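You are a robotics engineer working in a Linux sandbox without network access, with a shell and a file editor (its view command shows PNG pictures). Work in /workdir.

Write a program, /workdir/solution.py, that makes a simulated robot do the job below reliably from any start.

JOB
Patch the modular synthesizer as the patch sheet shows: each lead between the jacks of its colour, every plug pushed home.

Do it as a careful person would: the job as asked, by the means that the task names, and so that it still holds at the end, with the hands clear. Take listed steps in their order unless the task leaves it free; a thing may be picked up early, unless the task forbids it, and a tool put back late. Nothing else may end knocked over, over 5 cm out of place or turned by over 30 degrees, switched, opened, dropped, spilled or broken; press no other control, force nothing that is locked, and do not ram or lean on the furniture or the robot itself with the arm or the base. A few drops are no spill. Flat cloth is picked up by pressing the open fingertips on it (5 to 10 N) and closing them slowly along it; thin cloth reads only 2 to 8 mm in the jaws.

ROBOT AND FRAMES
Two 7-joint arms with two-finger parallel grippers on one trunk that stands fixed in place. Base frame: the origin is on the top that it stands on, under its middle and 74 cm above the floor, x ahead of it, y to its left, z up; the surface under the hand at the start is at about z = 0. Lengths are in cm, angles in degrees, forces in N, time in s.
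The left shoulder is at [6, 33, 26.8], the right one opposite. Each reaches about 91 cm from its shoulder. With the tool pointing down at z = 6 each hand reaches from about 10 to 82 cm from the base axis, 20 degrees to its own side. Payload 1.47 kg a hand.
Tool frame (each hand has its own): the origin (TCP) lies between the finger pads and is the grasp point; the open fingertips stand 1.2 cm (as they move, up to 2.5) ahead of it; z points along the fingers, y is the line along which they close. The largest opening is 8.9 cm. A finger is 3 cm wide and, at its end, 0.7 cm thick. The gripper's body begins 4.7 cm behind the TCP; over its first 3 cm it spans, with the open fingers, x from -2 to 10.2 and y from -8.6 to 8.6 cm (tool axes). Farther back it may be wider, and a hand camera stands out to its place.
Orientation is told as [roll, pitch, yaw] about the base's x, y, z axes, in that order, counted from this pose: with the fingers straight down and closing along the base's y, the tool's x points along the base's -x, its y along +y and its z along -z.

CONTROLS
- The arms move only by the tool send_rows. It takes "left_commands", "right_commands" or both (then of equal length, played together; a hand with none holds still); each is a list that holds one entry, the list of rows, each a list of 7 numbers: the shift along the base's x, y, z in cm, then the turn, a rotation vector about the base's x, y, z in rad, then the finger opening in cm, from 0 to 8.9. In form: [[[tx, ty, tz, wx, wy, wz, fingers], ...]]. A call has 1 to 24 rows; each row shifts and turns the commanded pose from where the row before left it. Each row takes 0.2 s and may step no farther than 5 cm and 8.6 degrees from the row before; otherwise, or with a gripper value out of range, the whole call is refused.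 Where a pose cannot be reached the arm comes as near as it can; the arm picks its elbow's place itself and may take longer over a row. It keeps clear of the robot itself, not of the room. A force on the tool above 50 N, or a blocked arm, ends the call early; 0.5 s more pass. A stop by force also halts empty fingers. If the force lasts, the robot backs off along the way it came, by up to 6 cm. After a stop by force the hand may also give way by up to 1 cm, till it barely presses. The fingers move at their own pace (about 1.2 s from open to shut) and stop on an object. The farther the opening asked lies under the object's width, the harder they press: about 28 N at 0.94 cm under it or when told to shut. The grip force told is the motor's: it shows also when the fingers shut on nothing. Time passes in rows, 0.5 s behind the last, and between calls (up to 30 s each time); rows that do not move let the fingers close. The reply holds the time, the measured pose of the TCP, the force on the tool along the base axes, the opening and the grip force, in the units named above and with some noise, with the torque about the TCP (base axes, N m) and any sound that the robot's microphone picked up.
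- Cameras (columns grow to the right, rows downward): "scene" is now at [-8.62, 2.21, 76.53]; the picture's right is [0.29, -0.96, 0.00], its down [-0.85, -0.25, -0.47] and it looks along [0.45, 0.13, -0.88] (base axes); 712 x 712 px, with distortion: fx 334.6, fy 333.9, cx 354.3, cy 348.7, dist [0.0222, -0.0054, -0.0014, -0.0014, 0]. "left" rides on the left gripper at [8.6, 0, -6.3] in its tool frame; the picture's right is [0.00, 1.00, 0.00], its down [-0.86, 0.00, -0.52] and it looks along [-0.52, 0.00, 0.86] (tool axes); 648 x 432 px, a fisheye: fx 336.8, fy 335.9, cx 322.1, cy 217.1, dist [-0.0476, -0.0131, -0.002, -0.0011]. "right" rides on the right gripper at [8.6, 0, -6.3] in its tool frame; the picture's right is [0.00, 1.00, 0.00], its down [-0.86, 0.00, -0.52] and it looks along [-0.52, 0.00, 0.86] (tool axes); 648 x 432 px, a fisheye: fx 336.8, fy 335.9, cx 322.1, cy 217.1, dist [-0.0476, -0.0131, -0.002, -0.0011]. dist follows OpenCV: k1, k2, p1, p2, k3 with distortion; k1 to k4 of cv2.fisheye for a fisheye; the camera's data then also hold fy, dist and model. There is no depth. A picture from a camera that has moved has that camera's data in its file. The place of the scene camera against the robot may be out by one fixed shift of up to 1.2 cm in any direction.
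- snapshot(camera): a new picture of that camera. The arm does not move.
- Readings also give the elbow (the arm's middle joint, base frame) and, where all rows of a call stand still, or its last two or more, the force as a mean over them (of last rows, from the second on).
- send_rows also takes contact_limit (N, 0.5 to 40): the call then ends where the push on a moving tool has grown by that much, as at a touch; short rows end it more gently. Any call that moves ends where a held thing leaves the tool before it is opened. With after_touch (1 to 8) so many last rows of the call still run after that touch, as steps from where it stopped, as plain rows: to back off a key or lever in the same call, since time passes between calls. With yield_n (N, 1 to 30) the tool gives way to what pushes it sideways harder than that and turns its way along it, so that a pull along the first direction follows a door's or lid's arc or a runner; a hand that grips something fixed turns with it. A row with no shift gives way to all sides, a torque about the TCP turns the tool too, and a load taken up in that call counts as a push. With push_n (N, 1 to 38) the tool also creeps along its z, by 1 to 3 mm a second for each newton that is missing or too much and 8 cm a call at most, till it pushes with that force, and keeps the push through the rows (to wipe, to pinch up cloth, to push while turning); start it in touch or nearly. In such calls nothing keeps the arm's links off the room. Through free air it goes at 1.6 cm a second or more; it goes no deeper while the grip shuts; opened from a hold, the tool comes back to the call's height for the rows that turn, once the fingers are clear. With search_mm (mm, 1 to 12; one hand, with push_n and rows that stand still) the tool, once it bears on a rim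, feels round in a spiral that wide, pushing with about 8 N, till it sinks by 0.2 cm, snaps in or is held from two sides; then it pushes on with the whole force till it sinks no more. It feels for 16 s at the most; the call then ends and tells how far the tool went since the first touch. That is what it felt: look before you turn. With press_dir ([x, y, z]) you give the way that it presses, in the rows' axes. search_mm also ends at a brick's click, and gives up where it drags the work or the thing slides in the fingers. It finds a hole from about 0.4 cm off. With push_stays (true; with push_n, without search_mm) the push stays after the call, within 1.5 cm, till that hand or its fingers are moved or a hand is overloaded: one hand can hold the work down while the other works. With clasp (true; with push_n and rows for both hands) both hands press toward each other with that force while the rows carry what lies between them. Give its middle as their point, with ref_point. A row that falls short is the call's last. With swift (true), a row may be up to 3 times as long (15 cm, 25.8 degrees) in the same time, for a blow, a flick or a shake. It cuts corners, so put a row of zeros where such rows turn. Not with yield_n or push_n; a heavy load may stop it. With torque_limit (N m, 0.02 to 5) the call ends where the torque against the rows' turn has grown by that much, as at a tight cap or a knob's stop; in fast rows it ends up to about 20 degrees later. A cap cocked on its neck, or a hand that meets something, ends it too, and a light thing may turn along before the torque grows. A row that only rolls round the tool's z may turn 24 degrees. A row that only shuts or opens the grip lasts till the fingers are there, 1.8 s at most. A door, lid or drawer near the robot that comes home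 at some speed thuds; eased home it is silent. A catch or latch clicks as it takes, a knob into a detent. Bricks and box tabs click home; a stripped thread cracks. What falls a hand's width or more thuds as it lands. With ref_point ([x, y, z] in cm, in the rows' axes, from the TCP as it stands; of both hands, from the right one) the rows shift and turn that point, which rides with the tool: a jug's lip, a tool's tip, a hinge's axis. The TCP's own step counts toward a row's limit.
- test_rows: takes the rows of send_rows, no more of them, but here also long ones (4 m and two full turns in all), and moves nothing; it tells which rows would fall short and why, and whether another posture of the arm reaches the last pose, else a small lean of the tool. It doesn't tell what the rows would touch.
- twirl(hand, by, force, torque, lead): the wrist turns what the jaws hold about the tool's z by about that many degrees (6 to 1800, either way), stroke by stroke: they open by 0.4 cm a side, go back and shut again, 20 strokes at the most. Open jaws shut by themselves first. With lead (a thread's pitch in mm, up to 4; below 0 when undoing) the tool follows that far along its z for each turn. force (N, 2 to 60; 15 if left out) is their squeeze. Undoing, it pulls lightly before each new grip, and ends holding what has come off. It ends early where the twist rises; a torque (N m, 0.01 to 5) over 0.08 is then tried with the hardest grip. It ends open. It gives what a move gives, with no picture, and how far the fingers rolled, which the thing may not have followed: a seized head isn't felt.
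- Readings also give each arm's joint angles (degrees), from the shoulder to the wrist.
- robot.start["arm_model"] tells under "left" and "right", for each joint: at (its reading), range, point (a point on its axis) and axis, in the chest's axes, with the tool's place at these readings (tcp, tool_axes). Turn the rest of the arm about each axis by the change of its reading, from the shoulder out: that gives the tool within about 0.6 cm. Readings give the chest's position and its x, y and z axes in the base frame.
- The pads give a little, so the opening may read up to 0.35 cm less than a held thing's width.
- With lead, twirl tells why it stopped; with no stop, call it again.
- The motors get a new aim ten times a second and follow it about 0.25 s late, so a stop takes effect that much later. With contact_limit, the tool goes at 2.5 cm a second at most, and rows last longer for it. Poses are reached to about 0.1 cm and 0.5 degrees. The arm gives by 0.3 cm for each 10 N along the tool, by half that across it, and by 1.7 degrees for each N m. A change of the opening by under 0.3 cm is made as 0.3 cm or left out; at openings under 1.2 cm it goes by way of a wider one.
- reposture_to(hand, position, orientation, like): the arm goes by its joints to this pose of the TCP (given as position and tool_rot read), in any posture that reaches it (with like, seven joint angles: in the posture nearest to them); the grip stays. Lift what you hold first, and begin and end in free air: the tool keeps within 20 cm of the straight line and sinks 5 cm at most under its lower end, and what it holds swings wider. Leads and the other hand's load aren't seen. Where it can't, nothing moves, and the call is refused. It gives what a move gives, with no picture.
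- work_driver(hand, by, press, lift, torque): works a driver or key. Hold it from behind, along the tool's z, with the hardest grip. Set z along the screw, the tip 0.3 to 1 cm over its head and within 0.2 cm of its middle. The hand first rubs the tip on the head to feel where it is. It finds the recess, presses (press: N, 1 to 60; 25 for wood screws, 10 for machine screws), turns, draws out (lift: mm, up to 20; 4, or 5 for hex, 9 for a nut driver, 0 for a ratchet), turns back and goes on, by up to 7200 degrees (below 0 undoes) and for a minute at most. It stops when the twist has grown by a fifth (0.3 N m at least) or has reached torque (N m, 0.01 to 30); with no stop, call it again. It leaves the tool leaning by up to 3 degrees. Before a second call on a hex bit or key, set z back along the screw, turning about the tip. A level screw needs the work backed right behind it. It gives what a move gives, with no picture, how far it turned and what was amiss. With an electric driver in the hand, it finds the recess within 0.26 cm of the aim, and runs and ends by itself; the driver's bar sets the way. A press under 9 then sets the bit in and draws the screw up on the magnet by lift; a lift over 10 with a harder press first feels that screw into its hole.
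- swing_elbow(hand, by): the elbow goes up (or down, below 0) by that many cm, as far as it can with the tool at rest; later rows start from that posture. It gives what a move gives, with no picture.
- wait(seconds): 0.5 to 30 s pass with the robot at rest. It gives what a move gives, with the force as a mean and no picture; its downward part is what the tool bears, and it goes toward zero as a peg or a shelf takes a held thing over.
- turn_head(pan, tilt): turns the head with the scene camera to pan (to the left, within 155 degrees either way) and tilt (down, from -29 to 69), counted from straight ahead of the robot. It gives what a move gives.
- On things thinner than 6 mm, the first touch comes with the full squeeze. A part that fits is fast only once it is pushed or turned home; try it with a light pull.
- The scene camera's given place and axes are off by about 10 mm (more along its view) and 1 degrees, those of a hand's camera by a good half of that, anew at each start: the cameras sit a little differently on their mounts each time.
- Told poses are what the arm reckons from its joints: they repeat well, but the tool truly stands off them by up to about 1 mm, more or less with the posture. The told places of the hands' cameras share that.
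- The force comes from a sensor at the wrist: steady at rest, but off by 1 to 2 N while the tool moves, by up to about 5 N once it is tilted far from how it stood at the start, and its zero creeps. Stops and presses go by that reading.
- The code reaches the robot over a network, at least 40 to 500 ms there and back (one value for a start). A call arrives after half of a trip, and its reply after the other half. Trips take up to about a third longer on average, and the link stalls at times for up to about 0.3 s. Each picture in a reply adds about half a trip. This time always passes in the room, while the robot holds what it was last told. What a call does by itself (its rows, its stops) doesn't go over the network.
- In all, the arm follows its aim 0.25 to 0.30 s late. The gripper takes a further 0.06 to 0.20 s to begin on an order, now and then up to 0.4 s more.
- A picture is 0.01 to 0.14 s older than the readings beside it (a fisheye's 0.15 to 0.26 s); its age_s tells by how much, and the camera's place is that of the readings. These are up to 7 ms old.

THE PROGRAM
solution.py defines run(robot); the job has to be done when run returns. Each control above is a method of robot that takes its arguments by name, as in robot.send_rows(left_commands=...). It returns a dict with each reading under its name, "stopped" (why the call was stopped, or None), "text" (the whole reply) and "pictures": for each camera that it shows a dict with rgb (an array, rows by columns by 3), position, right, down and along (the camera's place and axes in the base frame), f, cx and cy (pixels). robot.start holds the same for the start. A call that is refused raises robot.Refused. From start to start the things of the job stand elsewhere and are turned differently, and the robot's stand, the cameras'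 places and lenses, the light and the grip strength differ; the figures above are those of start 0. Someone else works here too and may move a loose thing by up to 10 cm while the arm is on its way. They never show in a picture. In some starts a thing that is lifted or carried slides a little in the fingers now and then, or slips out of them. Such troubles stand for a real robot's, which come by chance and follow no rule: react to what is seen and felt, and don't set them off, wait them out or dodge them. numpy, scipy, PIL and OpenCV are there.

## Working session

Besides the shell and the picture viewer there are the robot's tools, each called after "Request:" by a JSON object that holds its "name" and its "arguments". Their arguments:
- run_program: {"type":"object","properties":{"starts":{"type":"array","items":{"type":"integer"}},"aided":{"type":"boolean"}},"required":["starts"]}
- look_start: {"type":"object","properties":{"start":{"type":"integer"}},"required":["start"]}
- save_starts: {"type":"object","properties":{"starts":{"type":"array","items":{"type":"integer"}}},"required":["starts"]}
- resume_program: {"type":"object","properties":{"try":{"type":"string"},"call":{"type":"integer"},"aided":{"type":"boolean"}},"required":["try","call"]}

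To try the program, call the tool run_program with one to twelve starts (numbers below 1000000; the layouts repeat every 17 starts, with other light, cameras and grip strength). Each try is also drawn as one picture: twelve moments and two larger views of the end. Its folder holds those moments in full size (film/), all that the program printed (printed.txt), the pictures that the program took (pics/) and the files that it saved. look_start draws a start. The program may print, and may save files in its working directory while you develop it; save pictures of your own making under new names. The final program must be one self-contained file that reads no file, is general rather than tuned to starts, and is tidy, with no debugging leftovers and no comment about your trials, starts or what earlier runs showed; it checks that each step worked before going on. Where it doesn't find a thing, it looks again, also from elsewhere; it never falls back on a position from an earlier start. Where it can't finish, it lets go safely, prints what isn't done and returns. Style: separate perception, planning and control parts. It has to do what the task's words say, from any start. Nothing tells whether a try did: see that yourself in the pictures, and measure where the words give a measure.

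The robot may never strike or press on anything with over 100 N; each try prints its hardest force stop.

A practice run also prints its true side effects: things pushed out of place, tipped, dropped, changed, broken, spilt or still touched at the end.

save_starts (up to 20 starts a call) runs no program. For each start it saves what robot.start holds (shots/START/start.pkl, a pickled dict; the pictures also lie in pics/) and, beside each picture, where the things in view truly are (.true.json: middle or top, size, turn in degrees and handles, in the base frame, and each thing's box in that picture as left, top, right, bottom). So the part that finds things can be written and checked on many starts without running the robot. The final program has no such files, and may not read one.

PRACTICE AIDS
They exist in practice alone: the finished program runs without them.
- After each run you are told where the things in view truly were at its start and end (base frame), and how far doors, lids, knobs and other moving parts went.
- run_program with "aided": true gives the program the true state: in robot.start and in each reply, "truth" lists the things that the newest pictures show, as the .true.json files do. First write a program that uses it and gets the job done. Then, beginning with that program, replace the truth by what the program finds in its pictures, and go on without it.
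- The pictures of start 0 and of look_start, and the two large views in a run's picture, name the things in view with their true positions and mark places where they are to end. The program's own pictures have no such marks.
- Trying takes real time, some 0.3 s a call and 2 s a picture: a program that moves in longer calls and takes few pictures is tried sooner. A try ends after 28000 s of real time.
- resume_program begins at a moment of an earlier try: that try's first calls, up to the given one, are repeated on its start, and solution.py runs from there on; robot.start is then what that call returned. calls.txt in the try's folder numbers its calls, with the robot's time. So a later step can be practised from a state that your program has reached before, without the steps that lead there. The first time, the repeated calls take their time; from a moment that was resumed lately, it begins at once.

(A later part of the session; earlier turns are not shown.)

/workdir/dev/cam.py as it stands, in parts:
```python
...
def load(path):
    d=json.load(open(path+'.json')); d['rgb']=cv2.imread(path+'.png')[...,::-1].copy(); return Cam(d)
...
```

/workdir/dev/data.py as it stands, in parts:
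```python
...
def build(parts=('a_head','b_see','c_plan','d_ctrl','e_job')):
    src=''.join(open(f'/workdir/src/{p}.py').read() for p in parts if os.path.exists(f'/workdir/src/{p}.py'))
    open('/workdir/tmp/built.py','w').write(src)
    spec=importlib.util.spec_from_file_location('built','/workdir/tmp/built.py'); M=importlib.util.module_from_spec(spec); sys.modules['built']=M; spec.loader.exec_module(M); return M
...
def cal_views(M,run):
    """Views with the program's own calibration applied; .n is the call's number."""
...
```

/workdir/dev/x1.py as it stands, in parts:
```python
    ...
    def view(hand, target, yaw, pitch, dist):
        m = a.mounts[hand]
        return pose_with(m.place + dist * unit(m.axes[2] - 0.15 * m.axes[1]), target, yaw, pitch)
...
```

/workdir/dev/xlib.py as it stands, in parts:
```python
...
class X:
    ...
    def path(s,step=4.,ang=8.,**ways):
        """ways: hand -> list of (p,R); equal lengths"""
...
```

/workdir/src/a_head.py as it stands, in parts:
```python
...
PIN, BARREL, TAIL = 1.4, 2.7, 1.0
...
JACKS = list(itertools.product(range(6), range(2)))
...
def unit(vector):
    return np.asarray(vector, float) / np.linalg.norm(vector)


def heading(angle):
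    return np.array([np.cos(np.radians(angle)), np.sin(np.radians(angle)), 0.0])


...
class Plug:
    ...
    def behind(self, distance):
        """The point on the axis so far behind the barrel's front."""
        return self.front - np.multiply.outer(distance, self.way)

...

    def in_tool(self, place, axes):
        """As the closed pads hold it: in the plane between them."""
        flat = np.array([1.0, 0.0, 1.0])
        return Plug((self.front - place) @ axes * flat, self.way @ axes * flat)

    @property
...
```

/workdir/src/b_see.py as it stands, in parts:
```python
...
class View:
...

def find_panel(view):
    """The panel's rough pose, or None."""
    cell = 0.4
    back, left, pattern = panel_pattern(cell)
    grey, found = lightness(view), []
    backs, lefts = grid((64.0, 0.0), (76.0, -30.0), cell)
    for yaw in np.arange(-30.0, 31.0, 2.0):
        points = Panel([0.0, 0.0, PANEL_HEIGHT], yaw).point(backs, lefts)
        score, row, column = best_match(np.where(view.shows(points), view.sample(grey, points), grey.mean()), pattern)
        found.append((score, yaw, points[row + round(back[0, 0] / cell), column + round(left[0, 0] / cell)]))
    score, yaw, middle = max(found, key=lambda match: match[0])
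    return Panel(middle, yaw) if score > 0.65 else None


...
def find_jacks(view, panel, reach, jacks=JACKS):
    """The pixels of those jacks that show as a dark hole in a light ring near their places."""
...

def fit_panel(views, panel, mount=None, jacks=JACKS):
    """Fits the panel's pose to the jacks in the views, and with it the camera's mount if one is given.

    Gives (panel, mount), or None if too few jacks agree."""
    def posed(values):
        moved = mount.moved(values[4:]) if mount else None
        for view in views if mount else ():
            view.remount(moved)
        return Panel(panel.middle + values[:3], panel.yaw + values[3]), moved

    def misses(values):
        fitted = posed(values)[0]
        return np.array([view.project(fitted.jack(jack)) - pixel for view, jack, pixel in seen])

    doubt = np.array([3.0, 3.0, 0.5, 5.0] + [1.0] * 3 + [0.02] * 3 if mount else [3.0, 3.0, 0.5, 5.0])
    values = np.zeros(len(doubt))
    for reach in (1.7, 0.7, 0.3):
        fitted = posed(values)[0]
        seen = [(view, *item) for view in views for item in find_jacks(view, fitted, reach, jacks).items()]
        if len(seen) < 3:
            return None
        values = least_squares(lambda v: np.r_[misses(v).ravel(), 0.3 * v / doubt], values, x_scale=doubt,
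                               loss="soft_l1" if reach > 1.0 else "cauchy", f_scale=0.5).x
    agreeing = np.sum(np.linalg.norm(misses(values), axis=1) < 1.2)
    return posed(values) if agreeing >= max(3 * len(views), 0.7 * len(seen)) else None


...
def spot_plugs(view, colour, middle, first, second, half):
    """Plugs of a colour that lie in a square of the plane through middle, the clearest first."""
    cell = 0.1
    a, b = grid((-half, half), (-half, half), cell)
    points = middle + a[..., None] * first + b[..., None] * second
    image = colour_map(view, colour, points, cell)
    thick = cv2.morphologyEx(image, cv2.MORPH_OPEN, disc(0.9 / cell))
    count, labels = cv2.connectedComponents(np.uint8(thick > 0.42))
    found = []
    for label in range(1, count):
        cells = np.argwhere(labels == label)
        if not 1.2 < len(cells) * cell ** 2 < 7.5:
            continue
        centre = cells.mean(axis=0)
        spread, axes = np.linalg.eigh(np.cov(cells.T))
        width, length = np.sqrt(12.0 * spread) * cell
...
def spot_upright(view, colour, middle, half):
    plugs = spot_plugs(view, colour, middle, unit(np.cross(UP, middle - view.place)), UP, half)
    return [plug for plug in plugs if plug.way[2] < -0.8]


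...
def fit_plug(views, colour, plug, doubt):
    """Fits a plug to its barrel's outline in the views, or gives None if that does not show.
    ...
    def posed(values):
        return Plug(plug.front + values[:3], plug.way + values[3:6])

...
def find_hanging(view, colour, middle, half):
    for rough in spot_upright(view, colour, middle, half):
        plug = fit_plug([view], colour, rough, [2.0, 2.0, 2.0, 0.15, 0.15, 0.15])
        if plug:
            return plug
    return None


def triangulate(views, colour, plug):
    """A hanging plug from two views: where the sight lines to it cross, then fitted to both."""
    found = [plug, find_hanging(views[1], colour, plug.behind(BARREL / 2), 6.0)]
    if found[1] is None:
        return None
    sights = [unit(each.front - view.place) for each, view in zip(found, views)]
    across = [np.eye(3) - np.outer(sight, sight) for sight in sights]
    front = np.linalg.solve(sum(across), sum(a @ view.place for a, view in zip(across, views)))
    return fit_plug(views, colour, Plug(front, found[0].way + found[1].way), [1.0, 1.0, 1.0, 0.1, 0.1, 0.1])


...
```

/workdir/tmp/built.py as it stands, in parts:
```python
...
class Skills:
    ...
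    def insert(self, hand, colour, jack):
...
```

View /workdir/tmp/a.png

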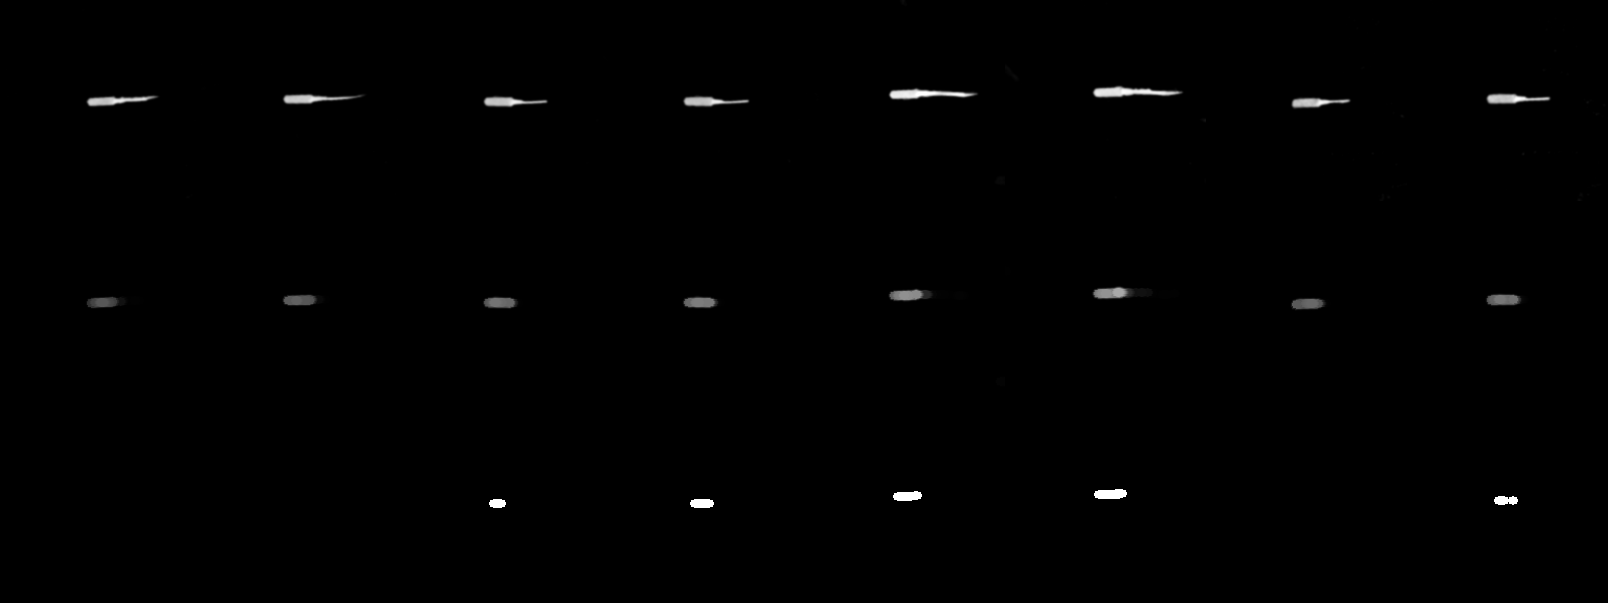

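```bash
cd /workdir; python - <<'E'
import pickle
for run in ('015_start9','015_start4'):
    log=pickle.load(open(f'runs/{run}/log.pkl','rb'))
    print([t for t in log[0][2]['truth'] if 'plug' not in t['name'] and 'knob' not in t['name']][:14])
    S=set()
    for n,kw,d in log:
        for t in d.get('truth') or []:
            if 'synth' in t['name'] or 'case' in t['name']: S.add((t['name'],str(t.get('centre')),t.get('yaw')))
    print(S)
E
cat dev/plansim.py; cat dev/allplans.sh; cat build.sh
```

```text
[{'name': 'red patch lead', 'centre': [35.4, 60.4, 0.8], 'corners': [[28.0, 58.5, 1.1], [41.3, 58.8, 0.7], [41.7, 61.9, 0.7], [28.0, 62.5, 1.1]], 'top_z': 1.1}, {'name': 'yellow patch lead', 'centre': [35.4, 52.5, 0.8], 'corners': [[28.0, 50.5, 1.1], [41.3, 51.3, 0.7], [41.3, 54.2, 0.7], [28.0, 54.5, 1.1]], 'top_z': 1.1}, {'name': 'green patch lead', 'centre': [35.5, -0.9, 0.8], 'corners': [[41.1, -3.5, 0.7], [41.7, -0.4, 0.7], [28.4, 2.1, 1.1], [27.8, -1.9, 1.1]], 'top_z': 1.1}, {'name': 'blue patch lead', 'centre': [34.3, -8.8, 0.8], 'corners': [[39.5, -11.4, 0.7], [40.1, -8.2, 0.7], [27.3, -5.8, 1.1], [26.7, -9.8, 1.1]], 'top_z': 1.1}, {'name': 'purple patch lead', 'centre': [33.2, -16.7, 0.8], 'corners': [[38.9, -18.7, 0.7], [39.3, -15.9, 0.7], [26.2, -13.7, 1.1], [25.6, -17.7, 1.1]], 'top_z': 1.1}, {'name': 'modular synthesizer', 'centre': [32.3, 26.3, 3.3], 'size': [35.9, 14.0, 6.6], 'yaw': -96.0, 'tilt': 0, 'foot_top_z': [0.0, 6.6]}]
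{('modular synthesizer', '[32.3, 26.3, 3.3]', -96.0)}
[{'name': 'red patch lead', 'centre': [25.4, 55.5, 0.8], 'corners': [[18.0, 53.5, 1.1], [31.3, 53.8, 0.7], [31.7, 56.9, 0.7], [18.0, 57.5, 1.1]], 'top_z': 1.1}, {'name': 'yellow patch lead', 'centre': [25.4, 47.5, 0.8], 'corners': [[18.0, 45.5, 1.1], [31.3, 46.4, 0.7], [31.3, 49.2, 0.7], [18.0, 49.5, 1.1]], 'top_z': 1.1}, {'name': 'green patch lead', 'centre': [24.9, -3.3, 0.8], 'corners': [[17.6, -5.6, 1.1], [31.0, -5.0, 0.7], [31.0, -1.8, 0.7], [17.5, -1.6, 1.1]], 'top_z': 1.1}, {'name': 'blue patch lead', 'centre': [25.1, -11.3, 0.8], 'corners': [[17.8, -13.6, 1.1], [30.6, -13.0, 0.7], [30.7, -9.8, 0.7], [17.7, -9.6, 1.1]], 'top_z': 1.1}, {'name': 'purple patch lead', 'centre': [25.4, -19.3, 0.8], 'corners': [[18.1, -21.6, 1.1], [31.4, -20.3, 0.7], [31.3, -17.4, 0.7], [18.0, -17.6, 1.1]], 'top_z': 1.1}, {'name': 'teal t-shirt', 'centre': [27.3, 73.2, 4.8], 'corners': [[20.2, 64.1, 0.7], [42.0, 66.7, 1.1], [37.4, 81.6, 0.6], [19.7, 79.5, 6.5]], 'top_z': 14.8, 'own_corners': [[28.1, 63.8, 0.7], [25.4, 74.2, 0.6], [40.2, 65.1, 1.6], [21.3, 66.3, 0.5]], 'lies_open': 0.12, 'neck': [30.5, 84.2, 0.9]}]
{('modular synthesizer', '[22.5, 22.4, 3.3]', -94.0)}
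"""Runs the job on a kinematic stand-in with perfect perception, to check the planning."""
import sys,time,pickle,glob,json; sys.path.insert(0,'/workdir/dev')
from data import *
from fake import Fake
M=build(); np.set_printoptions(precision=1,suppress=True,linewidth=200)
LAY=[(20.7,57.5,19.4,-1.9),(16.6,67.4,14.6,7.5),(15.6,67.5,12.7,8.2),(27.8,62.5,25.7,3.5),(15.7,57.5,15.1,-1.6),(15.7,62.5,15.7,3.5),(17.2,67.4,15.7,8.5),(19.8,62.5,20.7,3.5),(20.7,62.5,20.7,3.5),(25.7,62.5,26.1,2.4),(25.7,67.5,25.7,8.5),(20.9,67.3,20.2,7.8),(20.7,57.5,21.4,-2.2),(15.7,62.5,15.7,3.5),(20.6,67.5,20.6,8.5),(20.6,62.5,21.3,2.4),(20.7,62.5,22.5,2.5)]
PATCH={'red':[(0,0),(2,1)],'yellow':[(0,1),(3,0)],'green':[(2,0),(4,0)],'blue':[(3,1),(5,0)],'purple':[(4,1),(5,1)]}
class W(Fake):
    def send_rows(s,**kw):
        h=[h for h in M.HANDS if h+'_commands' in kw][0]; rows=kw[h+'_commands'][0]; stop=None
        if 'contact_limit' in kw:
            for r in rows:
                now=Fake.send_rows(s,**{h+'_commands':[[r]]}); s.t-=0.75; p,R=frame(now,h)
                if min((p+R@c)[2] for c in(M.HEEL,M.TOE))<0.55: stop='touch'; break
            s.t+=0.75
        else: now=Fake.send_rows(s,**kw)
        for g in M.HANDS:
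            if g+'_commands' in kw: now[g+'_gripper_width']=max(1.13,kw[g+'_commands'][0][-1][6])
            now[g+'_ft_force']=[0,0,0]
        now['stopped']=stop
        if s.arms.held[h] and s.arms.plug(h).tip[2]<3.95 and abs(s.arms.plug(h).way[2])>0.9: now['text']='heard: snap'
        s.q.append((now['left_joint angles'],now['right_joint angles']))
        return now
def trial(k,seed=0,strict=True):
    rng=np.random.default_rng(k+100*seed); lx,ly,rx,ry=LAY[k]
    st=pickle.load(open(f'/workdir/shots/{k}/start.pkl','rb')); f=W(M,st); f.q=[]
    panel=M.Panel([max(17.5,min(lx,rx)+3.5+rng.uniform(-1.5,2)),ly-35.5+rng.uniform(-1,1),5.3],rng.uniform(-6,6))
    sheet=M.Sheet([panel.middle[0]+2.6+rng.uniform(17,22),panel.middle[1]+rng.uniform(-8,0),0],rng.uniform(-5,5))
    P=lambda x,y:M.Plug([x-1.1,y,1.05],-M.heading(rng.uniform(-6,6)))
    lying={'red':[P(lx,ly),P(lx,ly-4)],'yellow':[P(lx,ly-8),P(lx,ly-12)],'green':[P(rx,ry),P(rx,ry-4)],'blue':[P(rx,ry-8),P(rx,ry-12)],'purple':[P(rx,ry-16),P(rx,ry-20)]}
    M.find_panel=lambda v:panel; M.fit_panel=lambda v,p,m=None,jacks=None:(panel,m); M.find_sheet=lambda v,p:sheet; M.read_patch=lambda v,s:PATCH
    M.neutral_gain=lambda v,p:np.ones(3)
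    M.find_lying=lambda v,c,m,h,p:[q for q in lying[c] if np.abs(q.front-m)[:2].max()<h and c not in f.scout.seated.values()]
    def hanging(*a):
        h=max((h for h in M.HANDS if f.arms.held[h]),key=lambda h:f.arms.pose(h)[2]); p=f.arms.pose(h)
        return M.Plug(p[:3]+4.5*M.heading(p[3]+10)-30.4*M.UP,[0.09,0.05,-1])
    M.find_hanging=hanging; M.triangulate=hanging; M.barrel_ends=lambda *a:(0.,0.); M.modules_agree=lambda *a:True; M.stands_in=lambda *a:1.
    M.find_standing=lambda v,c,place:M.Plug(place,-M.UP)
    init=M.Scout.__init__
    def spy(self,arms): init(self,arms); f.scout=self; f.arms=arms
    M.Scout.__init__=spy; t=time.time(); M.print=lambda *a:(a[0]=='missing' or print('   ',*a),a[0]=='missing' or strict and (_ for _ in ()).throw(KeyboardInterrupt))
    try: M.run(f); res='ok'
    except KeyboardInterrupt: res='FAILED'
    except M.Mishap as e:
        import traceback; res='MISHAP %s %s'%(e,[x.name for x in traceback.extract_tb(e.__traceback__)][2:])
    M.Scout.__init__=init
    print(k,panel.middle[:2],res,len(f.scout.seated),'t',round(f.t),'swings',getattr(f,'swings',0),'cpu',round(time.time()-t,1),flush=True)
    return f
if __name__=='__main__':
    for k in (map(int,sys.argv[1:]) if sys.argv[1:] else range(17)): trial(k)
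cd /workdir; timeout 550 python dev/plansim.py 0 1 2 3 4 5 6 7 8 > tmp/p1.txt 2>&1 & sleep 3; timeout 550 python dev/plansim.py 9 10 11 12 13 14 15 16 > tmp/p2.txt 2>&1; wait; cat tmp/p1.txt tmp/p2.txt
#!/bin/bash
cd /workdir; cat src/a_head.py src/b_see.py src/c_plan.py src/d_ctrl.py src/e_job.py "$@" > solution.py && python -c "import ast;ast.parse(open('solution.py').read())" && wc -l solution.py
```

```bash
cd /workdir; python - <<'E'
import re
def sub(path, old, new, count=1):
    s=open(path).read(); assert s.count(old)>=1, (path, old[:60]); assert count!=1 or s.count(old)==1,(path,old[:60],s.count(old)); open(path,'w').write(s.replace(old,new))
A,B,C,D='src/a_head.py','src/b_see.py','src/c_plan.py','src/d_ctrl.py'
sub(A,'''    def in_tool(self, place, axes):
        """As the closed pads hold it: in the plane between them."""
        flat = np.array([1.0, 0.0, 1.0])
        return Plug((self.front - place) @ axes * flat, self.way @ axes * flat)
''','''    def squeezed(self, across):
        """As two pads that close along a direction turn it."""
        way = unit(self.way - across * (self.way @ across))
        return Plug(self.behind(BARREL / 2) + BARREL / 2 * way, way)

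    def in_tool(self, place, axes):
        """As the closed pads hold it: in the plane between them."""
        plug = self.squeezed(axes[:, 1])
        return Plug((plug.front - place) @ axes * [1.0, 0.0, 1.0], plug.way @ axes)
''')
# perception
sub(B,'''def find_panel(view):
    """The panel's rough pose, or None."""''','''def find_panel(view, least=0.65):
    """The panel's rough pose, or None if its pattern matches less well than that."""''')
sub(B,'if score > 0.65 else None','if score > least else None')
sub(B,'''def fit_panel(views, panel, mount=None, jacks=JACKS):
    """Fits the panel's pose to the jacks in the views, and with it the camera's mount if one is given.

    Gives (panel, mount), or None if too few jacks agree."""''','''def fit_panel(views, panel, mount, jacks, least):
    """Fits the panel's pose to the jacks in the views, and with it the camera's mount if one is given.

    Gives (panel, mount), or None if fewer than `least` jacks a view agree. Few jacks are only sought nearby."""''')
sub(B,'''    for reach in (1.7, 0.7, 0.3):
        fitted = posed(values)[0]
        seen = [(view, *item) for view in views for item in find_jacks(view, fitted, reach, jacks).items()]
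        if len(seen) < 3:''','''    for reach in (1.7, 0.7, 0.3) if least >= 3 else (0.5, 0.3):
        fitted = posed(values)[0]
        seen = [(view, *item) for view in views for item in find_jacks(view, fitted, reach, jacks).items()]
        if len(seen) < least:''')
sub(B,'agreeing >= max(3 * len(views), 0.7 * len(seen))','agreeing >= max(least * len(views), 0.7 * len(seen))')
sub(B,'''    count, labels = cv2.connectedComponents(np.uint8(thick > 0.42))''','''    level = np.clip(0.6 * cv2.dilate(thick, np.ones((41, 41))), 0.18, 0.42)
    count, labels = cv2.connectedComponents(np.uint8(thick > level))''')
sub(B,'if plug.way[2] < -0.8]','if plug.way[2] < -0.55]')
sub(B,'''def triangulate(views, colour, plug):
    """A hanging plug from two views: where the sight lines to it cross, then fitted to both."""
    found = [plug, find_hanging(views[1], colour, plug.behind(BARREL / 2), 6.0)]
    if found[1] is None:
        return None
    sights = [unit(each.front - view.place) for each, view in zip(found, views)]
    across = [np.eye(3) - np.outer(sight, sight) for sight in sights]
    front = np.linalg.solve(sum(across), sum(a @ view.place for a, view in zip(across, views)))
    return fit_plug(views, colour, Plug(front, found[0].way + found[1].way), [1.0, 1.0, 1.0, 0.1, 0.1, 0.1])
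''','''def triangulate(sightings, colour):
    """A hanging plug from how it shows in two views: where the sight lines cross, then fitted to both."""
    views, plugs = zip(*sightings)
    sights = [unit(plug.front - view.place) for view, plug in sightings]
    across = [np.eye(3) - np.outer(sight, sight) for sight in sights]
    front = np.linalg.lstsq(sum(across), sum(a @ view.place for a, view in zip(across, views)), rcond=None)[0]
    way = np.cross(*(np.cross(sight, plug.way) for sight, plug in zip(sights, plugs)))
    return fit_plug(views, colour, Plug(front, -way * np.sign(way[2])), [1.0, 1.0, 1.0, 0.1, 0.1, 0.1])
''')
E
cat > tmp/v.py <<'E'
import sys; sys.path.insert(0,'dev'); from data import *
np.set_printoptions(precision=2,suppress=True,linewidth=250,sign=' ')
M=build()
for run in sys.argv[1:]:
    V,notes,log=cal_views(M,run); last=None
    for nt in notes:
        if nt['name']!='find_hanging': continue
        v=V[nt['n0']]; col=nt['args'][1]; p=M.find_hanging(v,col,nt['args'][2],nt['args'][3])
        T=[t for t in v.truth or [] if t['name']==col+' plug' and 8<t['centre'][2]<30][0]
        w=np.sin(np.radians(T['tilt']))*M.heading(T['yaw']+90)-np.cos(np.radians(T['tilt']))*M.UP
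        if p is None: print(run,v.n,col,'NONE'); continue
        if last and last[0].n==v.n-2:
            q=M.triangulate([last,(v,p)],col); print(run,v.n,col,q and (q.behind(1.15)-T['centre'],q.way-w),T['tilt'])
        last=(v,p)
E
python tmp/v.py runs/015_start4 runs/015_start7 runs/015_start9
```

```text
runs/015_start4 41 purple (array([ 0.03,  0.04,  0.11]), array([-0.01, -0.01,  0.  ])) 2
runs/015_start4 87 blue (array([ 0.11,  0.06, -0.04]), array([ 0.  , -0.01,  0.  ])) 2
runs/015_start4 131 yellow (array([-0.03, -0.09,  0.02]), array([ 0.  ,  0.03, -0.  ])) 3
runs/015_start4 184 red (array([-0.09,  0.21, -0.17]), array([-0.03, -0.01, -0.  ])) 3
runs/015_start4 239 green (array([ 0.3 ,  0.56,  0.33]), array([-0.02, -0.05, -0.  ])) 3
runs/015_start7 41 purple (array([ 0.03,  0.06, -0.  ]), array([ 0.01,  0.01, -0.  ])) 2
runs/015_start7 97 blue (array([-0.01, -0.02,  0.09]), array([ 0.06,  0.04,  0.  ])) 2
runs/015_start7 147 yellow (array([ 0.06, -0.05,  0.03]), array([ 0.03, -0.02,  0.  ])) 3
runs/015_start9 41 purple (array([ 0.03,  0.06,  0.03]), array([ 0.  , -0.02,  0.  ])) 2
runs/015_start9 92 blue (array([-0.07,  0.03, -0.01]), array([-0.01, -0.05,  0.  ])) 2
runs/015_start9 137 yellow (array([ 0.05, -0.07,  0.04]), array([-0.02,  0.06, -0.  ])) 3
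runs/015_start9 183 red (array([-0.73,  0.67, -0.64]), array([-0.01, -0.08,  0.  ])) 3
runs/015_start9 275 green (array([-0.01,  0.22,  0.17]), array([ 0.01, -0.03, -0.  ])) 3
runs/015_start9 292 green (array([ 0.  ,  0.1 ,  0.03]), array([-0.15,  0.13, -0.13])) 44
runs/015_start9 303 green (array([-1.28,  1.07, -0.73]), array([-0.15,  0.11, -0.06])) 43
runs/015_start9 310 green (array([ 0.01, -0.02,  0.08]), array([ 0.21, -0.21,  0.28])) 43
runs/015_start9 316 green (array([-0.02, -0.04,  0.09]), array([ 0.01, -0.1 ,  0.08])) 40
```

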